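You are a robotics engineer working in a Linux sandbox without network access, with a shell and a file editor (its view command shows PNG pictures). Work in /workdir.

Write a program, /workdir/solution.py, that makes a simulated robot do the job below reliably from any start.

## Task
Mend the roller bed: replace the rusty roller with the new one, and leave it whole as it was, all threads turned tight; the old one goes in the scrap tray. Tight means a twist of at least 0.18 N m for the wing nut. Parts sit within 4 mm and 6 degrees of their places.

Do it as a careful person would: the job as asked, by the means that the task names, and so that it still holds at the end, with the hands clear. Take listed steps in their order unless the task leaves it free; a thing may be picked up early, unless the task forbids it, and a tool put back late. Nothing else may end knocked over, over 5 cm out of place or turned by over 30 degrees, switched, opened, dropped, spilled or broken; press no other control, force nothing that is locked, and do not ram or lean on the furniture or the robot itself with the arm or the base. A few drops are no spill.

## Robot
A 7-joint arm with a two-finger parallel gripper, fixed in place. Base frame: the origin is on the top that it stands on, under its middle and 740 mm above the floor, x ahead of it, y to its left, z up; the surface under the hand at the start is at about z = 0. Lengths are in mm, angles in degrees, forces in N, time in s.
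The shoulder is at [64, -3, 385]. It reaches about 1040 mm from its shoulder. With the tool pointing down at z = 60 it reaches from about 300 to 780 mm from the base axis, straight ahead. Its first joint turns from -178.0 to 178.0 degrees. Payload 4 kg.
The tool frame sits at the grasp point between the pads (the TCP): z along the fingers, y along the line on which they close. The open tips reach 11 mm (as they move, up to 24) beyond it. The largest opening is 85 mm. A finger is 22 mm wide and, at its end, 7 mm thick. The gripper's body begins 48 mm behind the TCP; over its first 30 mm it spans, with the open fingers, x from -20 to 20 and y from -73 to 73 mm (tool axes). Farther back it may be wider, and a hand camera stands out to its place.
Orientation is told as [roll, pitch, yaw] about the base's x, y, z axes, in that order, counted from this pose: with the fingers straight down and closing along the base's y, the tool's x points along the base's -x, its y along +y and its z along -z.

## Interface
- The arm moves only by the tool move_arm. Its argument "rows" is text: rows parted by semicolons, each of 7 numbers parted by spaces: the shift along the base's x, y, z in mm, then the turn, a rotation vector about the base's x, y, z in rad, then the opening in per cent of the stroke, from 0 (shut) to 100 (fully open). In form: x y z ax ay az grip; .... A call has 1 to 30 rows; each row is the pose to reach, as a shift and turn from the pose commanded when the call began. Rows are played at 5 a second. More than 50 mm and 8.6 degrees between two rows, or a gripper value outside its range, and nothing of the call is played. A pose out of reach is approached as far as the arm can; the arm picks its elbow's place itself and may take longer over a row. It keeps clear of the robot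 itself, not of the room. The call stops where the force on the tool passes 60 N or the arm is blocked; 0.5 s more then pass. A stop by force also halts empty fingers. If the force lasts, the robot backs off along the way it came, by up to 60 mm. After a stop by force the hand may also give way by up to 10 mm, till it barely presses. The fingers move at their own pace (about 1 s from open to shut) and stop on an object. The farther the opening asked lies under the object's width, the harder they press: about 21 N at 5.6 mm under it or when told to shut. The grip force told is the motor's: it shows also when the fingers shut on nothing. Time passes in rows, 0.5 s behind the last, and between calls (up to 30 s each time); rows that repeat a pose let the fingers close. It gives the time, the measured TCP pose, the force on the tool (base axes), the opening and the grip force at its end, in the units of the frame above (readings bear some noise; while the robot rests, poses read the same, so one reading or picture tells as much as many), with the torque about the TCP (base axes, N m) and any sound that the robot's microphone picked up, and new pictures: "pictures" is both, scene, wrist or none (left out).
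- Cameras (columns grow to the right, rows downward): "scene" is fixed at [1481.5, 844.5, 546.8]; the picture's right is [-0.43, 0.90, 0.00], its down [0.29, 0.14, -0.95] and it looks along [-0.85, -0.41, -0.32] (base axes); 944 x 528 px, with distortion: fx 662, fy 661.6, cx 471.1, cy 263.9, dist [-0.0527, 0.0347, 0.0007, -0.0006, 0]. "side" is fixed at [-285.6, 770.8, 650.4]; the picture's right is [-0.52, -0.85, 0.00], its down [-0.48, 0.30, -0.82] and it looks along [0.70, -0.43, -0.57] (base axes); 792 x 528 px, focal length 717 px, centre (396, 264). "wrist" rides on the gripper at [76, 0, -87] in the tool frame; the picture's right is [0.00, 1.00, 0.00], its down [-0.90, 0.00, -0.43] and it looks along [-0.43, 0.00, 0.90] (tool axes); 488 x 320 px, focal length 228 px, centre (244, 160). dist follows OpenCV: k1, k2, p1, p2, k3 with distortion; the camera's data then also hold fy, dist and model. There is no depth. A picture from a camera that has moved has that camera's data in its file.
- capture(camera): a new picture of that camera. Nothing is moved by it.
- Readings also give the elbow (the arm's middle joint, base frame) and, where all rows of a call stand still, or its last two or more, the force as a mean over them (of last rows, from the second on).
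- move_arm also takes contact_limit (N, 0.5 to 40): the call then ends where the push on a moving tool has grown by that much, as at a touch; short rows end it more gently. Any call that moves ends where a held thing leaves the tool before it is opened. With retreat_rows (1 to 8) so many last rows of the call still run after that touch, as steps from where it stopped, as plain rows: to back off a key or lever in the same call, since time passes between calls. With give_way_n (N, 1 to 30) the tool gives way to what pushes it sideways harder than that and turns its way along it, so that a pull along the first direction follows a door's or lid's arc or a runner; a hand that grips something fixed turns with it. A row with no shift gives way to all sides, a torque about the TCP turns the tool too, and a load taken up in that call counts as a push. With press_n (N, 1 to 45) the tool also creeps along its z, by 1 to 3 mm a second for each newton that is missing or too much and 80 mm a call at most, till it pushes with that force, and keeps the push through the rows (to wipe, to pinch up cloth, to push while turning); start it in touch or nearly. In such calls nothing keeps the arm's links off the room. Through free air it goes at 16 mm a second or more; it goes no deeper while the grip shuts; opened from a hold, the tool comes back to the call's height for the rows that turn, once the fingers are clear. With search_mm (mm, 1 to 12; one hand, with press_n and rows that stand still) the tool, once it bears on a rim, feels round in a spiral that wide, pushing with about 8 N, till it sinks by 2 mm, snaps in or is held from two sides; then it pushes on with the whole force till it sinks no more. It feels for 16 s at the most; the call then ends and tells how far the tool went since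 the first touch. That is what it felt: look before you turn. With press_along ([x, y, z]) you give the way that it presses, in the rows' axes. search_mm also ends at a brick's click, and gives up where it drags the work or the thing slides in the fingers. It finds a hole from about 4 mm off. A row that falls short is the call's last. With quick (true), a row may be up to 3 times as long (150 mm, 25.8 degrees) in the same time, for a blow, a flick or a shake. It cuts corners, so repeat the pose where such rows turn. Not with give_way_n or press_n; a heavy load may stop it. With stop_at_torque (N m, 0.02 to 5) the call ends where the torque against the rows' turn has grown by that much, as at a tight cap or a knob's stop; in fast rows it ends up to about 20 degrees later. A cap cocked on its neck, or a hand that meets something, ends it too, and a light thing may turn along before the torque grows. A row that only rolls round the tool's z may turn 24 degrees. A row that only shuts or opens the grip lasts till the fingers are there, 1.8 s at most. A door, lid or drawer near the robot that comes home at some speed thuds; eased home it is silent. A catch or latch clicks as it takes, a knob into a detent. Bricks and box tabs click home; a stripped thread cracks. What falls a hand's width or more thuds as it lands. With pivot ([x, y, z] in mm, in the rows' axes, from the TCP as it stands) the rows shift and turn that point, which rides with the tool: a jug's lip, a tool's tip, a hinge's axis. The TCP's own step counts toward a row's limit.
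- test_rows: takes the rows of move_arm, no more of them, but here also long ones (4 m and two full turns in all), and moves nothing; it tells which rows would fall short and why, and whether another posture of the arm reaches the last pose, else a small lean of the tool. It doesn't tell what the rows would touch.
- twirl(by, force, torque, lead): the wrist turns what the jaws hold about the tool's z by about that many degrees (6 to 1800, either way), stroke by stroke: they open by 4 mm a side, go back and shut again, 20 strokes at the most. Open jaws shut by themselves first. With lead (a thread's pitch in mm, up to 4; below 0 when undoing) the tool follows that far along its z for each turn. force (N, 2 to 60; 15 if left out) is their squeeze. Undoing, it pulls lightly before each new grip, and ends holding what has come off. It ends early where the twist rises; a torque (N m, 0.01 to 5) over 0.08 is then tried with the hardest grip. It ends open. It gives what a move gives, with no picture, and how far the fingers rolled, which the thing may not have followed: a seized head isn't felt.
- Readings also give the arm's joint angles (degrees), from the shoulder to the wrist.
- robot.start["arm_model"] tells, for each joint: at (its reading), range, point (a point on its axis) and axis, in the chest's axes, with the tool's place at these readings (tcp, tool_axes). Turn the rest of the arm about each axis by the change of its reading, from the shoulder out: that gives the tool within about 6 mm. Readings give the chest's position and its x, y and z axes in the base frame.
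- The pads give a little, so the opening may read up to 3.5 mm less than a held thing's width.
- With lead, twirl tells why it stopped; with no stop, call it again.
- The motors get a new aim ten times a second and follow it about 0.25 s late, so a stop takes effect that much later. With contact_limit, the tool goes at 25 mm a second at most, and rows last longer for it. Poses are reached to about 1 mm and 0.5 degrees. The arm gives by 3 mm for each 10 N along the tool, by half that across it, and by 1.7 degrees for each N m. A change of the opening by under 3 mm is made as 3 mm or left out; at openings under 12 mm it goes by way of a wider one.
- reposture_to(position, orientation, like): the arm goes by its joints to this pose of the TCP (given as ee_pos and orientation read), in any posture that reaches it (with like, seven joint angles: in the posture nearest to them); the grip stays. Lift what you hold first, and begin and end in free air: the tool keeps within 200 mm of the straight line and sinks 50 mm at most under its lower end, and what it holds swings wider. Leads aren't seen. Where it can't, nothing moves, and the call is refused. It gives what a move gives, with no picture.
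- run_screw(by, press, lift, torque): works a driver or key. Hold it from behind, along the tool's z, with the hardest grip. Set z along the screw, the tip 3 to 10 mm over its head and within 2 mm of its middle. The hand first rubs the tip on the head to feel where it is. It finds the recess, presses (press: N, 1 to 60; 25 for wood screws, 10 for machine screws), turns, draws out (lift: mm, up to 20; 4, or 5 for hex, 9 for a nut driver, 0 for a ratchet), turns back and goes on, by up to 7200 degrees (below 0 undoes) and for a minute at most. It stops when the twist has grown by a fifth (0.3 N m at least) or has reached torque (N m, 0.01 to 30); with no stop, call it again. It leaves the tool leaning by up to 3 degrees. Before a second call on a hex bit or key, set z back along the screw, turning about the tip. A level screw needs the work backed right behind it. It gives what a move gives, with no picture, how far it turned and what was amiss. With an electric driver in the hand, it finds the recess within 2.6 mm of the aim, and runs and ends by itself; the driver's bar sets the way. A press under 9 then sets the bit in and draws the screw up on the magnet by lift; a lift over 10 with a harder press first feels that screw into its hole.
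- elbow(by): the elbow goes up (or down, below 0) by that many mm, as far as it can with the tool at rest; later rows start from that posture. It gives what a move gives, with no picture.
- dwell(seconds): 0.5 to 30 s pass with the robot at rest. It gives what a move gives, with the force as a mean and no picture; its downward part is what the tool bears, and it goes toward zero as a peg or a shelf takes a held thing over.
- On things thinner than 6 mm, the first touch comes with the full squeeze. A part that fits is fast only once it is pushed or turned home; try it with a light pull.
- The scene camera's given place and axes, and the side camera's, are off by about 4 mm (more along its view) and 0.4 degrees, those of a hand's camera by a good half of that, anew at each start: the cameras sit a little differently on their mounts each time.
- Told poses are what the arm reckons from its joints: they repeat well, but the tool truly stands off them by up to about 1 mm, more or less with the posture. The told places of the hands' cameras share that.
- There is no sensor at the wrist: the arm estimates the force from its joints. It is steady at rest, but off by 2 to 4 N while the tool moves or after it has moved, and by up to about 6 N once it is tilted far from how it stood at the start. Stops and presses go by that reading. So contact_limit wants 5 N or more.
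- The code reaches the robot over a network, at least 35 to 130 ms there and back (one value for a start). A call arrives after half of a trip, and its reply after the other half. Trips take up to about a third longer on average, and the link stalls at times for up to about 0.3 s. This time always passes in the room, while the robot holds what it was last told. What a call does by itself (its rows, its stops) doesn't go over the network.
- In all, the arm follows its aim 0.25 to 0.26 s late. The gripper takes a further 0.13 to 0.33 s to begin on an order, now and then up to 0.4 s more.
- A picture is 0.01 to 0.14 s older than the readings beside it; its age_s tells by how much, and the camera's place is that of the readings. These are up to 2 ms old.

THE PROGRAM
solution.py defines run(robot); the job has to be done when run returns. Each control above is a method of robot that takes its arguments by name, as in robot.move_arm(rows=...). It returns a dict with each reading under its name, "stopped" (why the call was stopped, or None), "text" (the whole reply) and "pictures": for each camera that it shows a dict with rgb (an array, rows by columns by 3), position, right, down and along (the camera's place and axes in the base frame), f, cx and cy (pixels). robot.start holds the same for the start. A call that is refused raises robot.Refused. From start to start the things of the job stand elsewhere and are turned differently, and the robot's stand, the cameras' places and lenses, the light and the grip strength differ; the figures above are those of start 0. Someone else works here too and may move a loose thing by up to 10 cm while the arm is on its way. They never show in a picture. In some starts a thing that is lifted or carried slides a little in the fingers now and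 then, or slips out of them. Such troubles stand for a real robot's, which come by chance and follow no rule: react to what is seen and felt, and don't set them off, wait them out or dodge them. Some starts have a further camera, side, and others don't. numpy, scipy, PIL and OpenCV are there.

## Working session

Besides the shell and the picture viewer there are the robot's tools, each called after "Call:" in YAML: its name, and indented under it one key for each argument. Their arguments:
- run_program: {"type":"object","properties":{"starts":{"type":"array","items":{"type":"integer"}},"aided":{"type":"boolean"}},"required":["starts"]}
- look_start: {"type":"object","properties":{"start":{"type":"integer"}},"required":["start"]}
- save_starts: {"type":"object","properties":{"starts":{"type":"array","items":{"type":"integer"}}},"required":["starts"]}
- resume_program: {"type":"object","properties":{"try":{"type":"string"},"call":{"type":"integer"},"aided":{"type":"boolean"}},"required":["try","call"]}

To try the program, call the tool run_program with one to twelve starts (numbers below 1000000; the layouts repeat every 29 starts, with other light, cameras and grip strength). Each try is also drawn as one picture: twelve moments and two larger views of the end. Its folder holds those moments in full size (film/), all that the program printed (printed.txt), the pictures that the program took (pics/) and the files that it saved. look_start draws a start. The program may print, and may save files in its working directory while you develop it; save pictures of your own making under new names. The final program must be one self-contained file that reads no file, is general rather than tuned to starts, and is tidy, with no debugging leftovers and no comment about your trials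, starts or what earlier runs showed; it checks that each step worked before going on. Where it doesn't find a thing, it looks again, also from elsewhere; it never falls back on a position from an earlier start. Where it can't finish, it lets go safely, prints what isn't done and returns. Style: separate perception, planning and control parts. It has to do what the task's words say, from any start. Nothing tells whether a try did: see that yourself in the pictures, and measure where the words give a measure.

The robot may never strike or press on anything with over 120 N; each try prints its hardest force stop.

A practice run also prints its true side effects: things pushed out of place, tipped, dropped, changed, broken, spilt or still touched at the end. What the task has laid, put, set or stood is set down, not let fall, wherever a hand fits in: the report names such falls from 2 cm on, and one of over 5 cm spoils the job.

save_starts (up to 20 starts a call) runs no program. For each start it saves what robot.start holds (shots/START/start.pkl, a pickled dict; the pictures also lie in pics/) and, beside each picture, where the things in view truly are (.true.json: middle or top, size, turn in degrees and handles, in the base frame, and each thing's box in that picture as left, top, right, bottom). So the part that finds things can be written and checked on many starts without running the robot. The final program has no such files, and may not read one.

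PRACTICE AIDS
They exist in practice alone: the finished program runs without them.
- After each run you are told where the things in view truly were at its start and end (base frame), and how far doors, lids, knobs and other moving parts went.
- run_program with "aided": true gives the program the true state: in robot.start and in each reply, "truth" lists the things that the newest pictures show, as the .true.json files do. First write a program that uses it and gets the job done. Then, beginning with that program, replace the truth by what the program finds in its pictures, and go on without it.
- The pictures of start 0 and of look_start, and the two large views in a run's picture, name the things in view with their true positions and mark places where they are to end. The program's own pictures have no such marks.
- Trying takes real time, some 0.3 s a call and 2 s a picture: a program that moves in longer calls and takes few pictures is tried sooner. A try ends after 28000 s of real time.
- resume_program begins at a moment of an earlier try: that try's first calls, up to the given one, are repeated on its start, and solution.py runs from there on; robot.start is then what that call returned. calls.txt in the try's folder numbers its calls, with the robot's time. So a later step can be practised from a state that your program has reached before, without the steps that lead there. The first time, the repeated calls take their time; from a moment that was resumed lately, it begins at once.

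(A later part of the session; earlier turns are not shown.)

```bash
cd /workdir && grep -v "^ *grip" runs/015_start0/log.txt | cut -c1-170; grep "^ *grip" runs/015_start0/log.txt | head -14 | cut -c1-60 | tr -s ' ' | tr '\n' ';'
```

```text
> survey  #0
  = [449.6 379.5   1. ][ 0.   0.  -0.1] mount [-0.3  0.5  7.2 -0.3 -0.1  0.1]
    wing nut [449.4 284.5 113. ][ 0.   0.  -0.1] -> [197.6 503.5   0. ][ 0.   0.  -0.1]
    wing nut [449.7 474.5 113. ][ 0.   0.  -0.1] -> [117.6 503.5   0. ][ 0.   0.  -0.1]
    side guide [449.4 284.5  55. ][ 0.   0.  -0.1] -> [413.6 191.5   0. ][ 0.   0.  -0.1]
    side guide [449.7 474.5  55. ][ 0.   0.  -0.1] -> [253.6 359.5   0. ][ 0.   0.  82.4]
    bridge [449.6 379.5  83. ][ 0.   0.  89.9] -> [709.6 207.5   0. ][0.  0.  7.4]
    rusty roller [417.6 379.6  48. ][ 0.   0.  89.9] -> None
    leaflet [524.6 147.    0.3][   0.     0.  -177.8] -> None
    scrap tray [127.3 301.8   0.7][ 0.   0.  91.9] -> None
    new roller [682.5 359.2  26.9][-0.   0.5 89.8] -> None
    roller rest [682.5 359.2   0. ][-0.   0.5 89.8] -> None
> remove wing nut #18
  > undo  #18
    rises #68 False [449.9 284.7 144. ]
    rises #75 False [449.7 285.2 144.9]
    rises #82 False [449.8 284.9 145.6]
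    rises #89 False [449.9 284.6 146.1]
    rises #95 True [449.6 284.5 149. ]
    = None
  > park  #96
    inspect #97 False q0.38 [ 0.  0. 26.][0. 0. 0.] ERR [0.3 0.1 0.8] yaw 23.4 tilt 0
    inspect #100 True q0.10 [ 0.7  0.2 26.1][-0.   0.1  3.2] ERR [1.5 0.  1.1] yaw 26.3 tilt 0
    #102 t191 [196.4 503.5  26.5] F [-0.6, -0.3, 1.6] Tz -0.02 w 15.7 stopped in row 2: the force on the tool changed by as much as was asked; the commanded pose now lies
    inspect #103 True q0.17 [ 1.9  0.5 24.1][-0.   0.8  3.5] ERR [ 2.4 -1.   2.4] yaw 26.4 tilt 0
    > let_go  #103
  = True
> remove wing nut #105
  > undo  #105
    rises #155 False [449.8 475.  144.8]
    rises #162 False [450.1 474.9 145.5]
    rises #169 False [449.9 475.  146. ]
    rises #176 False [449.8 475.2 146.2]
    rises #182 True [449.8 474.5 149.5]
    = None
  > park  #183
    inspect #184 False q0.45 [ 0.  0. 26.][0. 0. 0.] ERR [0.2 0.2 0.4] yaw 23.4 tilt 1
    inspect #187 True q0.12 [-2.8  0.2 32.3][  1.4  -7.8 -20.1] ERR [-4.5  0.2 -5.1] yaw 3.6 tilt 1
    inspect #190 True q0.80 [-1.3  0.7 29.3][  0.3   1.7 -22.4] ERR [-0.4 -1.5 -2.2] yaw 1.4 tilt 8
    > let_go  #190
  = True
> remove bridge #192
  > take bridge #192
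    still_there #195 True q0.80 [449.6 379.5  83. ][ 0.   0.  89.9] ERR [-0.4 -0.5  1. ] yaw -0.1 tilt 0
    still_there #197 True q0.80 [449.6 379.5  83. ][ 0.   0.  89.9] ERR [-0.4 -0.5  1. ] yaw -0.1 tilt 0
    > lift  #198
  > park  #199
    inspect #200 True q0.00 [-15.3  -0.2  33.9][ 0.1 -0.6  0.1] ERR [-0.2  0.3 -0.3] yaw 0.0 tilt 0
    inspect #203 True q0.00 [-16.8   0.5  33. ][0.1 0.  0. ] ERR [-1.  -0.9 -0.2] yaw -0.5 tilt 0
    inspect #206 True q0.00 [-16.5   0.6  32.5][0.1 0.3 0.1] ERR [-0.2 -0.4  0.4] yaw -0.4 tilt 0
    > let_go  #206
  = True
> remove side guide #208
  > take side guide #208
    still_there #211 True q0.00 [449.4 284.5  55. ][ 0.   0.  -0.1] ERR [-0.6 -0.5  1. ] yaw -0.1 tilt 0
    still_there #213 True q0.00 [449.4 284.5  55. ][ 0.   0.  -0.1] ERR [-0.6 -0.5  1. ] yaw -0.1 tilt 0
    > lift  #214
  > park  #215
    inspect #216 True q0.47 [ 1.6  0.5 31.5][ 0.   0.2 -0.2] ERR [ 1.1 -0.6 -0.4] yaw -0.1 tilt 0
    inspect #219 True q0.50 [ 0.7  0.8 31.1][ 0.   0.2 -0.2] ERR [ 0.5 -0.9  0.2] yaw -0.1 tilt 0
    #221 t399 [413.1 192.1  31.6] F [0.6, 0.5, -2.5] Tz 0.14 w 23.9 stopped in row 2: the force on the tool changed by as much as was asked; the commanded pose now lies o
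    inspect #222 True q0.50 [ 0.7  0.4 31. ][ 0.   0.4 -0.1] ERR [ 0.9 -0.4  0.4] yaw -0.0 tilt 0
    > let_go  #222
  = True
> remove side guide #224
  > take side guide #224
    still_there #228 True q0.50 [449.7 474.5  55. ][ 0.   0.  -0.1] ERR [-0.3 -0.5  1. ] yaw -0.1 tilt 0
    still_there #230 True q0.50 [449.7 474.5  55. ][ 0.   0.  -0.1] ERR [-0.3 -0.5  1. ] yaw -0.1 tilt 0
    > lift  #231
  > park  #232
    inspect #233 True q0.81 [ 0.7  0.1 30.3][ 0.1  0.3 -0.1] ERR [ 0.3 -0.6  0.2] yaw -0.1 tilt 0
    inspect #236 True q0.50 [ 0.8 -0.1 29.8][ 0.1  0.3 -0. ] ERR [0.3 1.  1. ] yaw 0.3 tilt 0
    #238 t426 [253.2 358.5  30.5] F [0.4, -1.0, -2.3] Tz 0.13 w 23.9 stopped in row 2: the force on the tool changed by as much as was asked; the commanded pose now lies 
    inspect #239 True q0.50 [ 0.3 -0.3 30. ][ 0.1  0.4 -0. ] ERR [ 0.  -0.   0.7] yaw 0.3 tilt 0
    > let_go  #239
  = True
> scrap rusty roller #241
  > take rusty roller #241
    still_there #244 True q0.50 [417.6 379.6  48. ][ 0.   0.  89.9] ERR [-0.4 -0.4  1. ] yaw -0.1 tilt 0
    still_there #246 True q0.50 [417.6 379.6  48. ][ 0.   0.  89.9] ERR [-0.4 -0.4  1. ] yaw -0.1 tilt 0
    > lift  #247
  inspect #249 True q0.91 [-3.8 -0.   9.8][-0.  -0.2 -0. ] ERR [ 0.4 -0.3  1.1] yaw 0.1 tilt 0
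  > locate scrap tray #253
    ! Trouble('the scrap tray is nowhere to be seen')
  ! Trouble('the scrap tray is nowhere to be seen')
> park  #273
  inspect #274 False q0.15 [-3.8 -0.   9.8][-0.  -0.2 -0. ] ERR [ 0.  -0.2  1.1] yaw 4.5 tilt 24
  inspect #277 True q0.22 [-4.1 -0.  11.8][-0.   0.  -0.1] ERR [-0.2 -0.7  0.3] yaw -0.0 tilt 5
  #279 t491 [  5.2 395.1  30.9] F [0.9, -1.0, -2.4] Tz -0.07 w 37.6 stopped in row 2: the force on the tool changed by as much as was asked; the commanded pose now lies o
  inspect #280 True q0.13 [-3.8  0.  12.3][-0.  -0.4 -0. ] ERR [ 0.2 -0.6 -0.4] yaw 0.1 tilt 5
  > let_go  #280
 grip #25 [-0.4 0.4 25.9] w16.7; grip #30 [ 0.3 0.6 26.8] w16.7; grip #35 [ 0.5 0.3 26.9] w16.7; grip #40 [ 0.4 0.5 27.8] w15.7; grip #45 [ 0.4 0.4 28.1] w15.7; grip #50 [ 0.2 0.6 28.9] w15.7; grip #55 [ 0.5 0.2 29.3] w15.7; grip #60 [ 0.3 0.5 30.1] w15.7; grip #65 [ 0.6 0.4 30.5] w15.7; grip #72 [ 0.6 -0.2 31.2] w15.7; grip #79 [ 0.7 0.2 31.9] w15.7; grip #86 [ 0.2 0.6 32.5] w15.7; grip #93 [ 0.7 0.4 32.7] w15.7; grip #112 [ 0.1 0.4 25.8] w16.7;
```

```bash
cd /workdir; ls; wc -l src/*.py dev.py; cat build.sh
```

```text
base.py
build.sh
dev.py
dev_survey.py
e1.py
lib.py
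mont.py
pics
runs
shots
solution.py
src
start0
t1.py
t10.py
t11.py
t2.py
t3.py
t4.py
t5.py
t6.py
t7.py
t8.py
t9.py
util.py
v
  145 src/00_head.py
  193 src/05_shapes.py
  108 src/10_view.py
   99 src/11_fit.py
  144 src/12_find.py
  258 src/20_plan.py
   96 src/30_control.py
  202 src/40_hand.py
  118 src/45_nuts.py
  208 src/50_job.py
   77 dev.py
 1648 total
#!/bin/bash
cd /workdir; if [ "$1" = dev ]; then cat src/*.py dev.py > solution.py; else cat src/*.py > solution.py; fi
python3 -m pyflakes solution.py 2>/dev/null; python3 -c "import ast;ast.parse(open('solution.py').read())"; wc -l solution.py
```

```bash
cd /workdir; cat src/00_head.py src/05_shapes.py
```

```text
"""Mend the roller bed: swap the rusty roller for the new one and rebuild the bed.

Perception finds the things in the pictures, planning chooses grips, parking places
and paths, control moves the arm, and the job strings the steps together.
Lengths are in mm, angles in degrees, and everything is in the robot's base frame
unless it is said to be in a thing's own frame.
"""
import copy
import itertools
from dataclasses import dataclass

import cv2
import numpy as np
from scipy import ndimage
from scipy.spatial.transform import Rotation


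class Trouble(Exception):
    """A step cannot be done."""


class Dropped(Trouble):
    """What the hand held has left it."""


# ======================================================================================
# Geometry
# ======================================================================================

def turn(axis, degrees):
    """Rotation matrix about the axis 'x', 'y' or 'z'."""
    return Rotation.from_euler(axis, degrees, degrees=True).as_matrix()


def wrap(degrees, period=360.0):
    return (degrees + period / 2) % period - period / 2


def unit(vector):
    return vector / np.linalg.norm(vector, axis=-1, keepdims=True)


def grid(xs, ys, zs):
    """All combinations of the given coordinates, as rows."""
    return np.stack(np.meshgrid(xs, ys, zs, indexing="ij"), -1).reshape(-1, 3).astype(float)


def disc(centre, radius, step):
    """Grid points on the bench around a centre."""
    offsets = np.arange(-radius, radius + 1, step)
    points = grid(offsets, offsets, [0])
    return points[np.linalg.norm(points, axis=1) <= radius] + (centre[0], centre[1], 0)


def with_yaws(centres, yaws):
    """Level poses, as rows of x, y and yaw."""
    return np.column_stack([np.repeat(centres[:, :2], len(yaws), 0), np.tile(yaws, len(centres))])


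def placed(poses, points):
    """Points of a thing's frame for each of many level poses."""
    c, s = np.cos(np.radians(poses[:, 2:])), np.sin(np.radians(poses[:, 2:]))
    x, y, z = points.T
    return np.stack([poses[:, :1] + c * x - s * y, poses[:, 1:2] + s * x + c * y, z + 0 * c], -1)


class Pose:
    """A frame: its origin p and its axes, the columns of R."""

    def __init__(self, p=(0, 0, 0), R=None):
        self.p = np.array(p, float)
        self.R = np.eye(3) if R is None else np.array(R, float)

    @staticmethod
    def flat(x, y, yaw, z=0.0):
        return Pose((x, y, z), turn("z", yaw))

    @property
    def yaw(self):
        return float(np.degrees(np.arctan2(self.R[1, 0], self.R[0, 0])))

    def __call__(self, points):
        return np.asarray(points, float) @ self.R.T + self.p

    def __matmul__(self, other):
        return Pose(self(other.p), self.R @ other.R)

    def inverse(self):
        return Pose(-self.R.T @ self.p, self.R.T)

    def local(self, points):
        return (np.asarray(points, float) - self.p) @ self.R

    def shifted(self, shift):
        return Pose(self.p + shift, self.R)

    def raised(self, height):
        return self.shifted((0, 0, height))

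    def at_height(self, z):
        return self.raised(z - self.p[2])

    def backed(self, distance):
        """This frame moved back along its own z."""
        return self.shifted(-distance * self.R[:, 2])

    def turned(self, axis, degrees):
        """This frame turned about one of its own axes."""
        return Pose(self.p, self.R @ turn(axis, degrees))

    def nudged(self, change):
        """This frame moved in its own axes by three shifts and three turns."""
        return self @ Pose(change[:3], Rotation.from_rotvec(np.radians(change[3:])).as_matrix())

    def toward(self, other, share):
        spin = Rotation.from_matrix(self.R.T @ other.R).as_rotvec()
        return Pose(self.p + share * (other.p - self.p), self.R @ Rotation.from_rotvec(share * spin).as_matrix())

    def distance(self, other):
        return float(np.linalg.norm(other.p - self.p))

    def angle(self, other):
        return float(np.degrees(Rotation.from_matrix(other.R @ self.R.T).magnitude()))

    def near(self, other, distance, angle):
        return self.distance(other) < distance and self.angle(other) < angle


class Box:
    """A box between two corners of a frame."""

    def __init__(self, low, high, frame=Pose()):
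        self.low, self.high, self.frame = np.minimum(low, high) * 1.0, np.maximum(low, high) * 1.0, frame

    @staticmethod
    def standing(length, width, top, x=0.0, y=0.0, foot=0.0):
        return Box((x - length / 2, y - width / 2, foot), (x + length / 2, y + width / 2, top))

    def points(self, count=2):
        """A lattice through the box; by default its corners."""
        return self.frame(grid(*np.linspace(self.low, self.high, count).T))


def moved(boxes, pose):
    return [Box(box.low, box.high, pose @ box.frame) for box in boxes]


# ======================================================================================
# The shapes of the things. The bed's frame has x along the guides, its origin on the
# bench. A part's frame has x along it; its origin is under its middle, a roller's in it.
# ======================================================================================

RAIL_Y, RAIL_TOP, PIN_X, PIN_TOP = 95.0, 54.0, 132.5, 70.0
GUIDE_SIZE, BRIDGE_SIZE, HOLE_RADIUS = (300.0, 24.0, 28.0), (216.0, 32.0, 30.0), 4.5
GUIDE_TOP = RAIL_TOP + GUIDE_SIZE[2]
BRIDGE_TOP = GUIDE_TOP + BRIDGE_SIZE[2]
STUD_TOP, THREAD_TOP, PITCH = 127.0, 119.7, 1.25
SLOTS_X, SLOT_Z = (-96.0, -32.0, 32.0, 96.0), 47.0
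ROLLER_RADIUS, ROLLER_BODY, ROLLER_LENGTH = 19.0, 156.0, 200.0
NUT_SIZE, HUB_TOP, HUB_RADIUS, BORE_RADIUS, WING_HALF = (40.0, 17.0, 22.0), 12.0, 6.8, 3.5, 1.9
REST_SIZE = (130.0, 70.0, 8.0)
TRAY_SIZE, TRAY_FLOOR = (260.0, 130.0, 40.0), 4.0
LEAFLET_WIDTH, LEAFLET_DEPTH, LEAFLET_SHEET, LEAFLET_LEAN = 420.0, 193.0, 300.0, 27.7

FRAME_BOXES = ([Box.standing(GUIDE_SIZE[0], GUIDE_SIZE[1], RAIL_TOP, y=y) for y in (-RAIL_Y, RAIL_Y)]
               + [Box.standing(34, 274, 12, x=x) for x in (-127, 127)]
               + [Box.standing(8, 8, STUD_TOP, y=y) for y in (-RAIL_Y, RAIL_Y)]
               + [Box.standing(8, 8, PIN_TOP, x, y) for x in (-PIN_X, PIN_X) for y in (-RAIL_Y, RAIL_Y)])
ROLLER_BOXES = [Box.standing(ROLLER_BODY + 4, 2 * ROLLER_RADIUS, ROLLER_RADIUS, foot=-ROLLER_RADIUS),
                Box.standing(ROLLER_LENGTH, 10, 5, foot=-5)]
REST_BOXES = [Box.standing(*REST_SIZE)] + [Box.standing(17, 62, 20, x=x) for x in (-56.5, 56.5)]
TRAY_BOXES = ([Box.standing(TRAY_SIZE[0], 5, TRAY_SIZE[2], y=side * (TRAY_SIZE[1] - 5) / 2) for side in (-1, 1)]
              + [Box.standing(5, TRAY_SIZE[1], TRAY_SIZE[2], x=end * (TRAY_SIZE[0] - 5) / 2) for end in (-1, 1)]
              + [Box.standing(*TRAY_SIZE[:2], TRAY_FLOOR)])
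LEAFLET_BOXES = [Box((-LEAFLET_WIDTH / 2, 0, 0), (LEAFLET_WIDTH / 2, 6, LEAFLET_SHEET), Pose(R=turn("x", -LEAFLET_LEAN))),
                 Box.standing(LEAFLET_WIDTH, LEAFLET_DEPTH - 100, 190, y=LEAFLET_DEPTH / 2 + 50)]
STAND_BOXES = [Box.standing(240, 436, 97, foot=55), Box.standing(230, 230, 55),
               Box.standing(70, 70, 900, y=150), Box.standing(110, 110, 420, x=60)]


def tip_reach(opening):
    """How far the finger tips stand beyond the TCP."""
    return float(np.interp(opening, (0, 24, 38, 50, 68, 85), (24, 24, 22.5, 20.5, 16.5, 11)))


def finger_boxes(opening):
    """The fingers and their links, in the tool's frame."""
    half, tip = opening / 2, tip_reach(opening)
    boxes = [Box((-20, -58 - half / 3, -95), (20, 58 + half / 3, tip - 75))]
    for side in (-1, 1):
        boxes += [Box((-11, side * half, tip - 14), (11, side * (half + 7.5), tip)),
                  Box((-11, side * half, tip - 38), (11, side * (half + 13), tip - 14)),
                  Box((-18, side * (half + 1), tip - 46), (18, side * (half + 22), tip - 38)),
                  Box((-18, side * (half + 1), tip - 75), (18, side * (half + 32), tip - 46))]
    return boxes


def hand_boxes(opening):
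    """The fingers, the gripper's body with what is mounted on it, and the wrist."""
    return finger_boxes(opening) + [Box((-20, -30, -76), (20, 30, -48)),
                                    Box((-62, -40, -150), (40, 40, -76)), Box((35, -16, -125), (100, 16, -80)),
                                    Box((0, -48, -170), (88, 48, -135)), Box((-55, -55, -365), (55, 55, -140))]


class Edges:
    """Points on the border of a patch that is bright in a tone, with the border's run and outward way."""

    def __init__(self, tone, points, runs, outs):
        self.tone, self.points = tone, np.asarray(points, float)
        self.runs = np.broadcast_to(runs, self.points.shape).astype(float)
        self.outs = np.broadcast_to(outs, self.points.shape).astype(float)

    def only(self, keep):
        return Edges(self.tone, self.points[keep], self.runs[keep], self.outs[keep])

    def moved(self, pose):
        return Edges(self.tone, pose(self.points), self.runs @ pose.R.T, self.outs @ pose.R.T)

    def facing_away(self, eye):
        """The part whose side face is hidden from the eye, so that the border is a clean one."""
        return self.only(np.sum(unit(eye - self.points) * self.outs, 1) < 0.03)


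def rectangle(tone, length, width, z, corner=3.0):
    """The sides and the ends of a level rectangle."""
    sides = grid(np.linspace(-1, 1, int(length / 4)) * (length / 2 - corner), [-width / 2, width / 2], [z])
    ends = grid([-length / 2, length / 2], np.linspace(-1, 1, int(width / 2.5)) * (width / 2 - corner), [z])
    return [Edges(tone, sides, (1, 0, 0), np.sign(sides) * (0, 1, 0)), Edges(tone, ends, (0, 1, 0), np.sign(ends) * (1, 0, 0))]


def circle(tone, centre, radius, hollow=False, count=16):
    angles = np.arange(count) * 2 * np.pi / count
    rays = np.column_stack([np.cos(angles), np.sin(angles), 0 * angles])
    return Edges(tone, centre + radius * rays, np.cross((0, 0, 1), rays), -rays if hollow else rays)


def bar_outline(tone, size, holes, eye):
    return ([edges.facing_away(eye) for edges in rectangle(tone, *size)]
            + [circle(tone, (x, 0, size[2]), HOLE_RADIUS, hollow=True) for x in holes])


def guide_outline(eye):
    return bar_outline("white", GUIDE_SIZE, (-PIN_X, 0, PIN_X), eye)


def bridge_outline(eye):
    return bar_outline("yellow", BRIDGE_SIZE, (-RAIL_Y, RAIL_Y), eye)


def bed_outline(eye):
    """The edges of the whole bed that its nuts and bridge leave free."""
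    seat = Pose.flat(0, 0, 90, GUIDE_TOP)
    outline = [edges.moved(seat) for edges in bar_outline("yellow", BRIDGE_SIZE, (), seat.local(eye))]
    for y in (-RAIL_Y, RAIL_Y):
        seat = Pose((0, y, RAIL_TOP))
        outline += [edges.only(np.abs(edges.points[:, 0]) > 35).moved(seat) for edges in guide_outline(seat.local(eye))]
    return outline


def roller_outline(tone, eye):
    """The two sides of a roller and the near halves of its end rims."""
    def rays(angles):
        return np.column_stack([0 * angles, np.sin(angles), np.cos(angles)])

    toward, graze = np.arctan2(eye[1], eye[2]), np.arccos(min(1.0, ROLLER_RADIUS / np.hypot(eye[1], eye[2])))
    along = grid(np.linspace(-1, 1, 24) * (ROLLER_BODY / 2 - 4), [0], [0])
    arc = rays(toward + np.linspace(-0.7, 0.7, 12) * graze)
    return ([Edges(tone, along + ROLLER_RADIUS * ray, (1, 0, 0), ray) for ray in rays(toward + np.array([-graze, graze]))]
            + [Edges(tone, ROLLER_RADIUS * arc + (end * ROLLER_BODY / 2, 0, 0), np.cross((1, 0, 0), arc), (end, 0, 0))
               for end in (-1, 1)])


def nut_outline(eye):
    """The ring on top of the hub and the tips of the wings."""
    ring = circle("white", (0, 0, HUB_TOP), HUB_RADIUS, count=24)
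    tips = grid([-16.5, -15.5, -14.5, -13.5, 13.5, 14.5, 15.5, 16.5], [-WING_HALF, WING_HALF], [NUT_SIZE[2] - 0.5])
    return [ring.only(np.abs(ring.points[:, 1]) > 2.5), circle("white", (0, 0, HUB_TOP), BORE_RADIUS, hollow=True),
            Edges("white", tips, (1, 0, 0), np.sign(tips) * (0, 1, 0))]


def tray_outline(eye):
    return [edges.facing_away(eye) for edges in rectangle("red", *TRAY_SIZE, corner=15)]


def rest_outline(eye):
    return rectangle("rust", *REST_SIZE)


def leaflet_outline(eye):
    """The foot and the lower sides of the sheet. Its frame lies at the middle of its foot, y to its back."""
    slope = turn("x", -LEAFLET_LEAN)[:, 2]
    foot = Edges("white", grid(np.linspace(-0.48, 0.48, 40) * LEAFLET_WIDTH, [0], [2]), (1, 0, 0), (0, -1, 0))
    return [foot] + [Edges("white", np.outer(np.linspace(10, 200, 20), slope) + (side * LEAFLET_WIDTH / 2, 0, 0),
                           slope, (side, 0, 0)) for side in (-1, 1)]


@dataclass(frozen=True, eq=False)
class Kind:
    """What things of one sort share."""
    name: str
    boxes: list
    outline: object
    grain: float                # the step of a search for it
    width: float = 0.0          # between the pads
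    grip: tuple = (0, 0, 0)     # the TCP's usual place in its frame
    round: bool = False

    @property
    def lying_z(self):
        """The height of its frame over what it lies on."""
        return ROLLER_RADIUS if self.round else 0.0


NUT = Kind("wing nut", [Box.standing(*NUT_SIZE)], nut_outline, 2.2, 16.7, (0, 0, 26))
GUIDE = Kind("side guide", [Box.standing(*GUIDE_SIZE)], guide_outline, 7, 24, (0, 0, 30))
BRIDGE = Kind("bridge", [Box.standing(*BRIDGE_SIZE)], bridge_outline, 9, 32, (16, 0, 32))
NEW_ROLLER = Kind("new roller", ROLLER_BOXES, lambda eye: roller_outline("steel", eye), 11, 38, (4, 0, 10), True)
RUSTY_ROLLER = Kind("rusty roller", ROLLER_BOXES, lambda eye: roller_outline("rust", eye), 11, 38, (4, 0, 10), True)
TRAY = Kind("scrap tray", TRAY_BOXES, tray_outline, 20)
REST = Kind("roller rest", REST_BOXES, rest_outline, 8)
LEAFLET = Kind("leaflet", LEAFLET_BOXES, leaflet_outline, 20)


@dataclass(eq=False)
class Thing:
    """One thing of the job: where it is, where it belongs on the bed and where it is to wait."""
    kind: Kind
    pose: Pose
    seat: Pose = None
    parking: Pose = None

    @property
    def boxes(self):
        return moved(self.kind.boxes, self.pose)

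    @property
    def seated(self):
        return self.pose is self.seat
```

```bash
cd /workdir; cat src/10_view.py src/11_fit.py src/12_find.py
```

```text
# ======================================================================================
# Perception: pictures
# ======================================================================================

def ramp(value, low, high):
    return np.clip((value - low) / (high - low), 0.0, 1.0)


def band(value, low, high, soft):
    return ramp(value, low - soft, low) * ramp(value, high + soft, high)


def read(image, pixels):
    """Values of an image at pixels; those of its border outside it."""
    flat = pixels.reshape(-1, 2).astype(np.float32)
    padded = np.pad(flat, ((0, 1024 - len(flat) % 1024), (0, 0))).reshape(-1, 1024, 2)
    values = cv2.remap(image, padded, None, cv2.INTER_LINEAR, borderMode=cv2.BORDER_REPLICATE)
    return values.reshape((-1,) + image.shape[2:])[:len(flat)].reshape(pixels.shape[:-1] + image.shape[2:])


class View:
    """A picture with its camera. `mount` corrects the told place of the camera."""

    TONES = {"white": (0.1, 0.3, 0.6), "yellow": (0.5, 0.5, -1.0), "steel": (-0.6, 0.3, 1.0),
             "rust": (1.0, -0.6, -0.4), "red": (1.0, -0.7, -0.3)}

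    def __init__(self, picture, mount=np.zeros(6)):
        self.rgb = np.asarray(picture["rgb"], np.float32) / 255
        axes = np.column_stack([picture[k] for k in ("right", "down", "along")])
        self.told = Pose(picture["position"], Rotation.from_matrix(axes).as_matrix())
        self.set_mount(mount)
        self.focal = np.array([picture["f"], picture.get("fy", picture["f"])])
        self.centre = np.array([picture["cx"], picture["cy"]]) - 0.5
        self.dist = np.array(picture["dist"], float)[:5] if "dist" in picture else None
        self.clear = np.pad(np.ones(np.subtract(self.rgb.shape[:2], 2), np.float32), 1)
        self._tones, self._colours = {}, {}

    def set_mount(self, mount):
        self.mount, self.camera = mount, self.told.nudged(mount)

    def without(self, boxes):
        """This view less the parts that the boxes cover."""
        view = copy.copy(self)
        view.clear = self.clear.copy()
        for box in boxes:
            points = box.points(5)
            points = points[self.camera.local(points)[:, 2] > 10]
            if len(points):
                cv2.fillConvexPoly(view.clear, cv2.convexHull(np.round(self.project(points)).astype(np.int32)), 0)
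        return view

    def project(self, points):
        """Pixels of points; those behind the camera land far outside the picture."""
        q = self.camera.local(points)
        depth = np.where(q[..., 2] > 1, q[..., 2], np.nan)
        x, y = q[..., 0] / depth, q[..., 1] / depth
        if self.dist is not None:
            k1, k2, p1, p2, k3 = self.dist
            r2 = x * x + y * y
            gain = 1 + r2 * (k1 + r2 * (k2 + r2 * k3))
            x, y = (x * gain + 2 * p1 * x * y + p2 * (r2 + 2 * x * x),
                    y * gain + p1 * (r2 + 2 * y * y) + 2 * p2 * x * y)
        pixels = np.stack([x, y], -1) * self.focal + self.centre
        return np.clip(np.nan_to_num(pixels, nan=-1e4), -1e4, 1e4)

    def on_plane(self, pixels, z):
        """Where the rays of pixels meet a level plane."""
        xy = (np.asarray(pixels, float).reshape(-1, 2) - self.centre) / self.focal
        if self.dist is not None:
            xy = cv2.undistortPoints(xy[:, None], np.eye(3), self.dist)[:, 0]
        rays = np.column_stack([xy, np.ones(len(xy))]) @ self.camera.R.T
        return self.camera.p + rays * (z - self.camera.p[2]) / np.minimum(rays[:, 2:], -1e-3)

    def sample(self, image, points):
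        return read(image, self.project(points))

    def sees(self, points):
        return self.sample(self.clear, points) > 0.99

    def tone(self, name):
        """A grey picture in which things of one kind stand out bright."""
        if name not in self._tones:
            self._tones[name] = self.rgb @ np.float32(self.TONES[name])
        return self._tones[name]

    def colour(self, name):
        """How well each pixel has a named colour, from 0 to 1."""
        if not self._colours:
            hue, sat, val = cv2.split(cv2.cvtColor(cv2.GaussianBlur(self.rgb, (0, 0), 0.7), cv2.COLOR_RGB2HSV))
            hue = wrap(hue)
            self._colours.update(yellow=band(hue, 36, 58, 6) * ramp(sat, 0.3, 0.45) * ramp(val, 0.2, 0.35),
                                 rust=band(hue, 8, 28, 5) * ramp(sat, 0.45, 0.58) * ramp(val, 0.1, 0.18),
                                 white=ramp(sat, 0.25, 0.15) * ramp(val, 0.45, 0.65))
        return (self._colours[name] * self.clear).astype(np.float32)


def colour_share(views, name, points):
    """For sets of points (last but one axis), the mean of a colour in the view that shows most of it."""
    return np.max([view.sample(view.colour(name), points).mean(-1) for view in views], 0)


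def blobs(mask, least):
    """Pixel lists (column, row) of the connected patches of a mask, largest first."""
    count, labels, stats, _ = cv2.connectedComponentsWithStats(mask.astype(np.uint8))
    order = sorted(range(1, count), key=lambda i: -stats[i, cv2.CC_STAT_AREA])
    return [np.argwhere(labels == i)[:, ::-1] for i in order if stats[i, cv2.CC_STAT_AREA] >= least]


# ======================================================================================
# Perception: finding a shape and fitting its edges
# ======================================================================================

def climb(score, start, steps, rounds):
    """Improve a level pose (x, y, yaw) by ever finer searches around it."""
    best, steps = np.array(start, float), np.array(steps, float)
    around = grid(*[np.arange(-2, 3)] * 3)
    for _ in range(rounds):
        poses = best + around * steps
        values = score(poses) - 1e-6 * np.abs(around).sum(1)
        best, steps = poses[np.argmax(values)], steps / 2
    return best, float(values.max())


def spot(views, kind, centres, z, count=4):
    """The level poses near the given centres at which a thing's outline best fits the pictures."""
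    groups = kind.outline(np.array([0.0, 0.0, 1e5]))
    points = np.concatenate([edges.points for edges in groups]) + (0, 0, z)
    outs = np.concatenate([edges.outs for edges in groups])
    images = [np.where(view.clear > 0, view.tone(groups[0].tone), np.float32(np.nan)) for view in views]

    def score(poses, step, most):
        some = np.unique(np.linspace(0, len(points) - 1, most).astype(int))
        inner, outer = (placed(poses, points[some] + way * step * outs[some]) for way in (-1, 1))
        falls = [view.sample(image, inner) - view.sample(image, outer) for view, image in zip(views, images)]
        return sum(np.nan_to_num(ramp(fall, 0.02, 0.15) - 0.35).mean(1) for fall in falls)

    grain = kind.grain
    steps = np.array([grain, grain, np.degrees(grain / np.linalg.norm(points[:, :2], axis=1).max())])
    poses = with_yaws(centres, np.arange(0, 360 if kind is LEAFLET else 180, 1.5 * steps[2]))
    scores = np.concatenate([score(poses[i:i + 4000], grain, 32) for i in range(0, len(poses), 4000)])
    found = []
    while len(found) < count and scores.max() > 0:
        start = poses[np.argmax(scores)]
        scores[np.linalg.norm(poses[:, :2] - start[:2], axis=1) < 3 * grain] = 0
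        start, _ = climb(lambda p: score(p, 0.6 * grain, 120), start, steps / 2, 2)
        found.append(climb(lambda p: score(p, 0.3 * grain, 120), start, steps / 4, 2))
    return [Pose.flat(*pose, z) for pose, _ in sorted(found, key=lambda f: -f[1])]


def match_edges(view, pose, edges, span):
    """For the edge points in sight: the points, where the picture's edge lies, its normal and its strength."""
    seen = edges.moved(pose)
    pixels = view.project(seen.points)
    run = view.project(seen.points + 0.5 * seen.runs) - pixels
    run /= np.linalg.norm(run, axis=1, keepdims=True) + 1e-9
    normal = run[:, ::-1] * (1, -1)
    normal *= np.sign(np.sum(normal * (view.project(seen.points + 0.5 * seen.outs) - pixels), 1))[:, None]
    keep = np.min([read(view.clear, pixels + k * normal) for k in (-2, 2)], 0) > 0.99
    pixels, run, normal = pixels[keep], run[keep], normal[keep]
    steps = np.arange(-span - 1, span + 1.1, 0.5)
    lines = pixels[:, None] + steps[:, None] * normal[:, None]
    profile = np.mean([read(view.tone(edges.tone), lines + k * run[:, None]) for k in (-0.7, 0, 0.7)], 0)
    fall, steps = profile[:, :-2] - profile[:, 2:], steps[1:-1]
    peak = 1 + np.argmax((fall * np.exp(-0.5 * (steps / span) ** 2))[:, 1:-1], 1)
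    before, top, after = (fall[np.arange(len(peak)), peak + k] for k in (-1, 0, 1))
    offset = steps[peak] + np.clip(0.25 * (after - before) / np.maximum(2 * top - before - after, 1e-6), -0.5, 0.5)
    return edges.points[keep], pixels + offset[:, None] * normal, normal, ramp(top, 0.015, 0.08)


def fit_edges(views, outline, pose, slack, spans=(8, 4, 2), mount_slack=None):
    """Refine a pose, and on request the camera mount that the views share, by the thing's edges.

    `outline(eye)` gives the thing's Edges; the slacks are the expected errors along and about each axis.
    Returns the pose and how well the pictures bear it out, from 0 to 1.
    """
    scale = np.r_[slack, np.zeros(6) if mount_slack is None else mount_slack]
    free, state, mount = np.flatnonzero(scale), np.zeros(12), views[0].mount

    def apply(values):
        for view in views if mount_slack is not None else ():
            view.set_mount(mount + values[6:])
        return pose.nudged(values[:6])

    def misses(values):
        at = apply(values)
        return np.concatenate([np.sum((view.project(at(points)) - found) * normal, 1)
                               for view, (points, found, normal, _) in matches])

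    for span in spans:
        at = apply(state)
        matches = [(view, match_edges(view, at, edges, span))
                   for view in views for edges in outline(at.local(view.camera.p)) if len(edges.points)]
        matches = [(view, match) for view, match in matches if len(match[0]) >= 5]
        if len(matches) < 2:
            return at, 0.0
        strength = np.concatenate([match[3] for _, match in matches])
        for tolerance in (span / 2, span / 4, span / 4):
            miss = misses(state)
            slopes = np.column_stack([(misses(state + 0.01 * np.eye(12)[i]) - miss) / 0.01 for i in free])
            weighted = slopes.T * strength / (1 + (miss / tolerance) ** 2) ** 2
            prior = scale[free] ** -2.0
            state[free] -= np.linalg.solve(weighted @ slopes + np.diag(prior), weighted @ miss + prior * state[free])
    borne_out = (np.abs(misses(state)) < 1.3) & (strength > 0.25)
    groups = np.split(borne_out, np.cumsum([len(match[0]) for _, match in matches])[:-1])
    return apply(state), float(np.mean([group.mean() for group in groups]))


# ======================================================================================
# Perception: the things of the job
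# ======================================================================================

SURE = 0.68
MOUNT_SLACK = (2.5, 2.5, 2.5, 0.3, 0.3, 0.3)


def spot_bed(views):
    """Rough poses that the whole bed may have, the likeliest first, from its bridge and guides."""
    bridge = grid([-9, 9], np.linspace(-80, 80, 9), [BRIDGE_TOP - 4])
    beside = grid([-45, 45], np.linspace(-60, 60, 4), [BRIDGE_TOP + 12])
    along = np.r_[np.linspace(-142, -40, 5), np.linspace(40, 142, 5)]
    guides = grid(along, [-RAIL_Y, RAIL_Y], [GUIDE_TOP - 3])
    outside = np.r_[grid(along, [-RAIL_Y - 30, RAIL_Y + 30], [GUIDE_TOP]),
                    grid([-170, 170], [-RAIL_Y, RAIL_Y], [GUIDE_TOP])]

    def score(view, poses):
        def share(name, points):
            return colour_share([view], name, placed(poses, points))
        return (share("yellow", bridge) + share("white", guides)
                - 0.3 * share("yellow", beside) - 0.5 * share("white", outside)) / 2

    found = []
    for view in views:
        for blob in blobs(view.colour("yellow") > 0.5, 60)[:4]:
            centre = view.on_plane(blob, BRIDGE_TOP - 5).mean(0)
            if 200 < np.hypot(*centre[:2]) < 1000:
                poses = with_yaws(disc(centre, 60, 12), np.arange(0, 180, 5))
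                start = poses[np.argmax(score(view, poses))]
                found.append(climb(lambda p: score(view, p), start, (6, 6, 2.5), 4))
    found.sort(key=lambda f: -f[1])
    return [Pose.flat(*pose) for pose, quality in found if quality > 0.45]


def find_bed(view):
    """The bed's pose in one view from above, or None."""
    for rough in spot_bed([view]):
        pose, quality = fit_edges([view], bed_outline, rough, (10, 10, 3, 0, 0, 5), spans=(8, 6, 4, 2))
        if quality > 0.5:
            return pose.at_height(0)
    return None


def calibrate(views, bed):
    """The bed's exact pose and the hand camera's mount, from views of the bed from several sides."""
    bed, quality = fit_edges(views, bed_outline, bed, (5, 5, 1, 0, 0, 2), mount_slack=MOUNT_SLACK)
    if quality < 0.55:
        raise Trouble("the bed does not look as it should")
    return bed, views[0].mount


def find_rusty_slot(views, bed):
    """Where along the bed the rusty roller lies."""
    tops = np.array([grid(x + np.array([-8, 0, 8]), np.linspace(-60, 60, 9), [SLOT_Z + 17]) for x in SLOTS_X])
    rust = colour_share(views, "rust", bed(tops))
    if rust.max() < 0.3:
        raise Trouble("no roller of the bed looks rusty")
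    return SLOTS_X[int(np.argmax(rust))]


def find_wings(view, seat):
    """The way in which the wings of a nut on its stud point."""
    yaws = np.arange(0.0, 180.0, 3.0)
    poses = with_yaws(seat.p[None], yaws)
    wings, beside = (placed(poses, grid([-17, -15, -13, 13, 15, 17], across, [seat.p[2] + NUT_SIZE[2] - 1]))
                     for across in ([-0.7, 0.7], [-5, 5]))
    image = -view.tone("yellow")
    contrast = np.abs(view.sample(image, wings).reshape(len(yaws), 6, 2).mean(2)
                      - view.sample(image, beside).reshape(len(yaws), 6, 2).mean(2)).mean(1)
    return float(yaws[np.argmax(contrast)])


def lying_slack(kind):
    """How far off a thing that lies somewhere may be from a first guess."""
    return (8, 8, 6, 0, 2, 5) if kind.round else (8, 8, 0.5, 0, 0, 8)


def search(views, kind, centre, radius, support=0.0, sure=SURE):
    """The pose of a thing that lies within a radius of a point, or None."""
    guesses = spot(views[:3], kind, disc(centre, radius, 1.25 * kind.grain), support + kind.lying_z)
    fits = [fit_edges(views, kind.outline, guess, lying_slack(kind), spans=(6, 4, 2)) for guess in guesses]
    pose, quality = max(fits, key=lambda fit: fit[1], default=(None, 0))
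    return pose if quality > sure else None


def recheck(views, kind, pose):
    """The exact pose of a thing that should lie about here, or None if it does not."""
    pose, quality = fit_edges(views, kind.outline, pose, lying_slack(kind))
    return pose if quality > SURE else None


def find_in_hand(view, tool, kind, hold):
    """The pose of a held thing in the tool's frame, where it may have slid from `hold`; None if unclear."""
    slack = (5, 0.5, 3, 0, 4, 10 if kind is NUT else 0.7)
    best = fit_edges([view], kind.outline, tool @ hold, slack)
    for along, down, tilt in itertools.product((0, -5, 5, -10, 10), (0, 6), (0, -8, 8)):
        if best[1] > 0.8:
            break
        slid = tool @ Pose((along, 0, down), turn("y", tilt)) @ hold
        best = max(best, fit_edges([view], kind.outline, slid, slack), key=lambda fit: fit[1])
    return tool.inverse() @ best[0] if best[1] > SURE else None


class Bench:
    """A map of the bench top around the bed: how far it reaches and where it was seen bare."""

    CELL, REACH = 4.0, 520.0

    def __init__(self, views, bed):
        self.corner = bed.p[:2] - self.REACH
        offsets = np.arange(0, 2 * self.REACH, self.CELL)
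        points = grid(self.corner[0] + offsets, self.corner[1] + offsets, [0]).reshape(len(offsets), -1, 3)
        points = points.transpose(1, 0, 2)
        bare = np.zeros(points.shape[:2], bool)
        guides = bed(grid([-110, -80, -50, 50, 80, 110], [-RAIL_Y, RAIL_Y], [GUIDE_TOP]))
        for view in views:
            if view.sees(guides).sum() >= 3:
                white = np.median(view.sample(view.rgb, guides[view.sees(guides)]), 0)
                red, green, blue = np.moveaxis(view.sample(cv2.blur(view.rgb, (3, 3)), points) / white + 0.01, -1, 0)
                warmth = np.log(red / blue)
                bare |= view.sees(points) & (warmth > 0.14) & (warmth < 0.65) & (red > green) & (red > 0.08) & (red < 0.7)
        self.bare = ndimage.binary_closing(ndimage.binary_opening(bare, iterations=2), iterations=2)
        patches = blobs(self.bare, 300)
        if not patches:
            raise Trouble("no free bench is in sight")
        self.top = np.zeros(bare.shape, np.uint8)
        cv2.fillConvexPoly(self.top, cv2.convexHull(np.concatenate(patches).astype(np.int32)), 1)

    def cells(self, points):
        return (points[..., :2] - self.corner) / self.CELL

    def distance_map(self, inside):
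        """For each cell, how far it lies within a region."""
        return (ndimage.distance_transform_edt(np.pad(inside, 1))[1:-1, 1:-1] * self.CELL - self.CELL / 2).astype(np.float32)

    def room_map(self, boxes):
        """For each cell, how far it lies from the boxes, seen from above."""
        free = np.ones(self.top.shape, np.uint8)
        for box in boxes:
            cv2.fillConvexPoly(free, cv2.convexHull(np.round(self.cells(box.points())).astype(np.int32)), 0)
        return self.distance_map(free)
```

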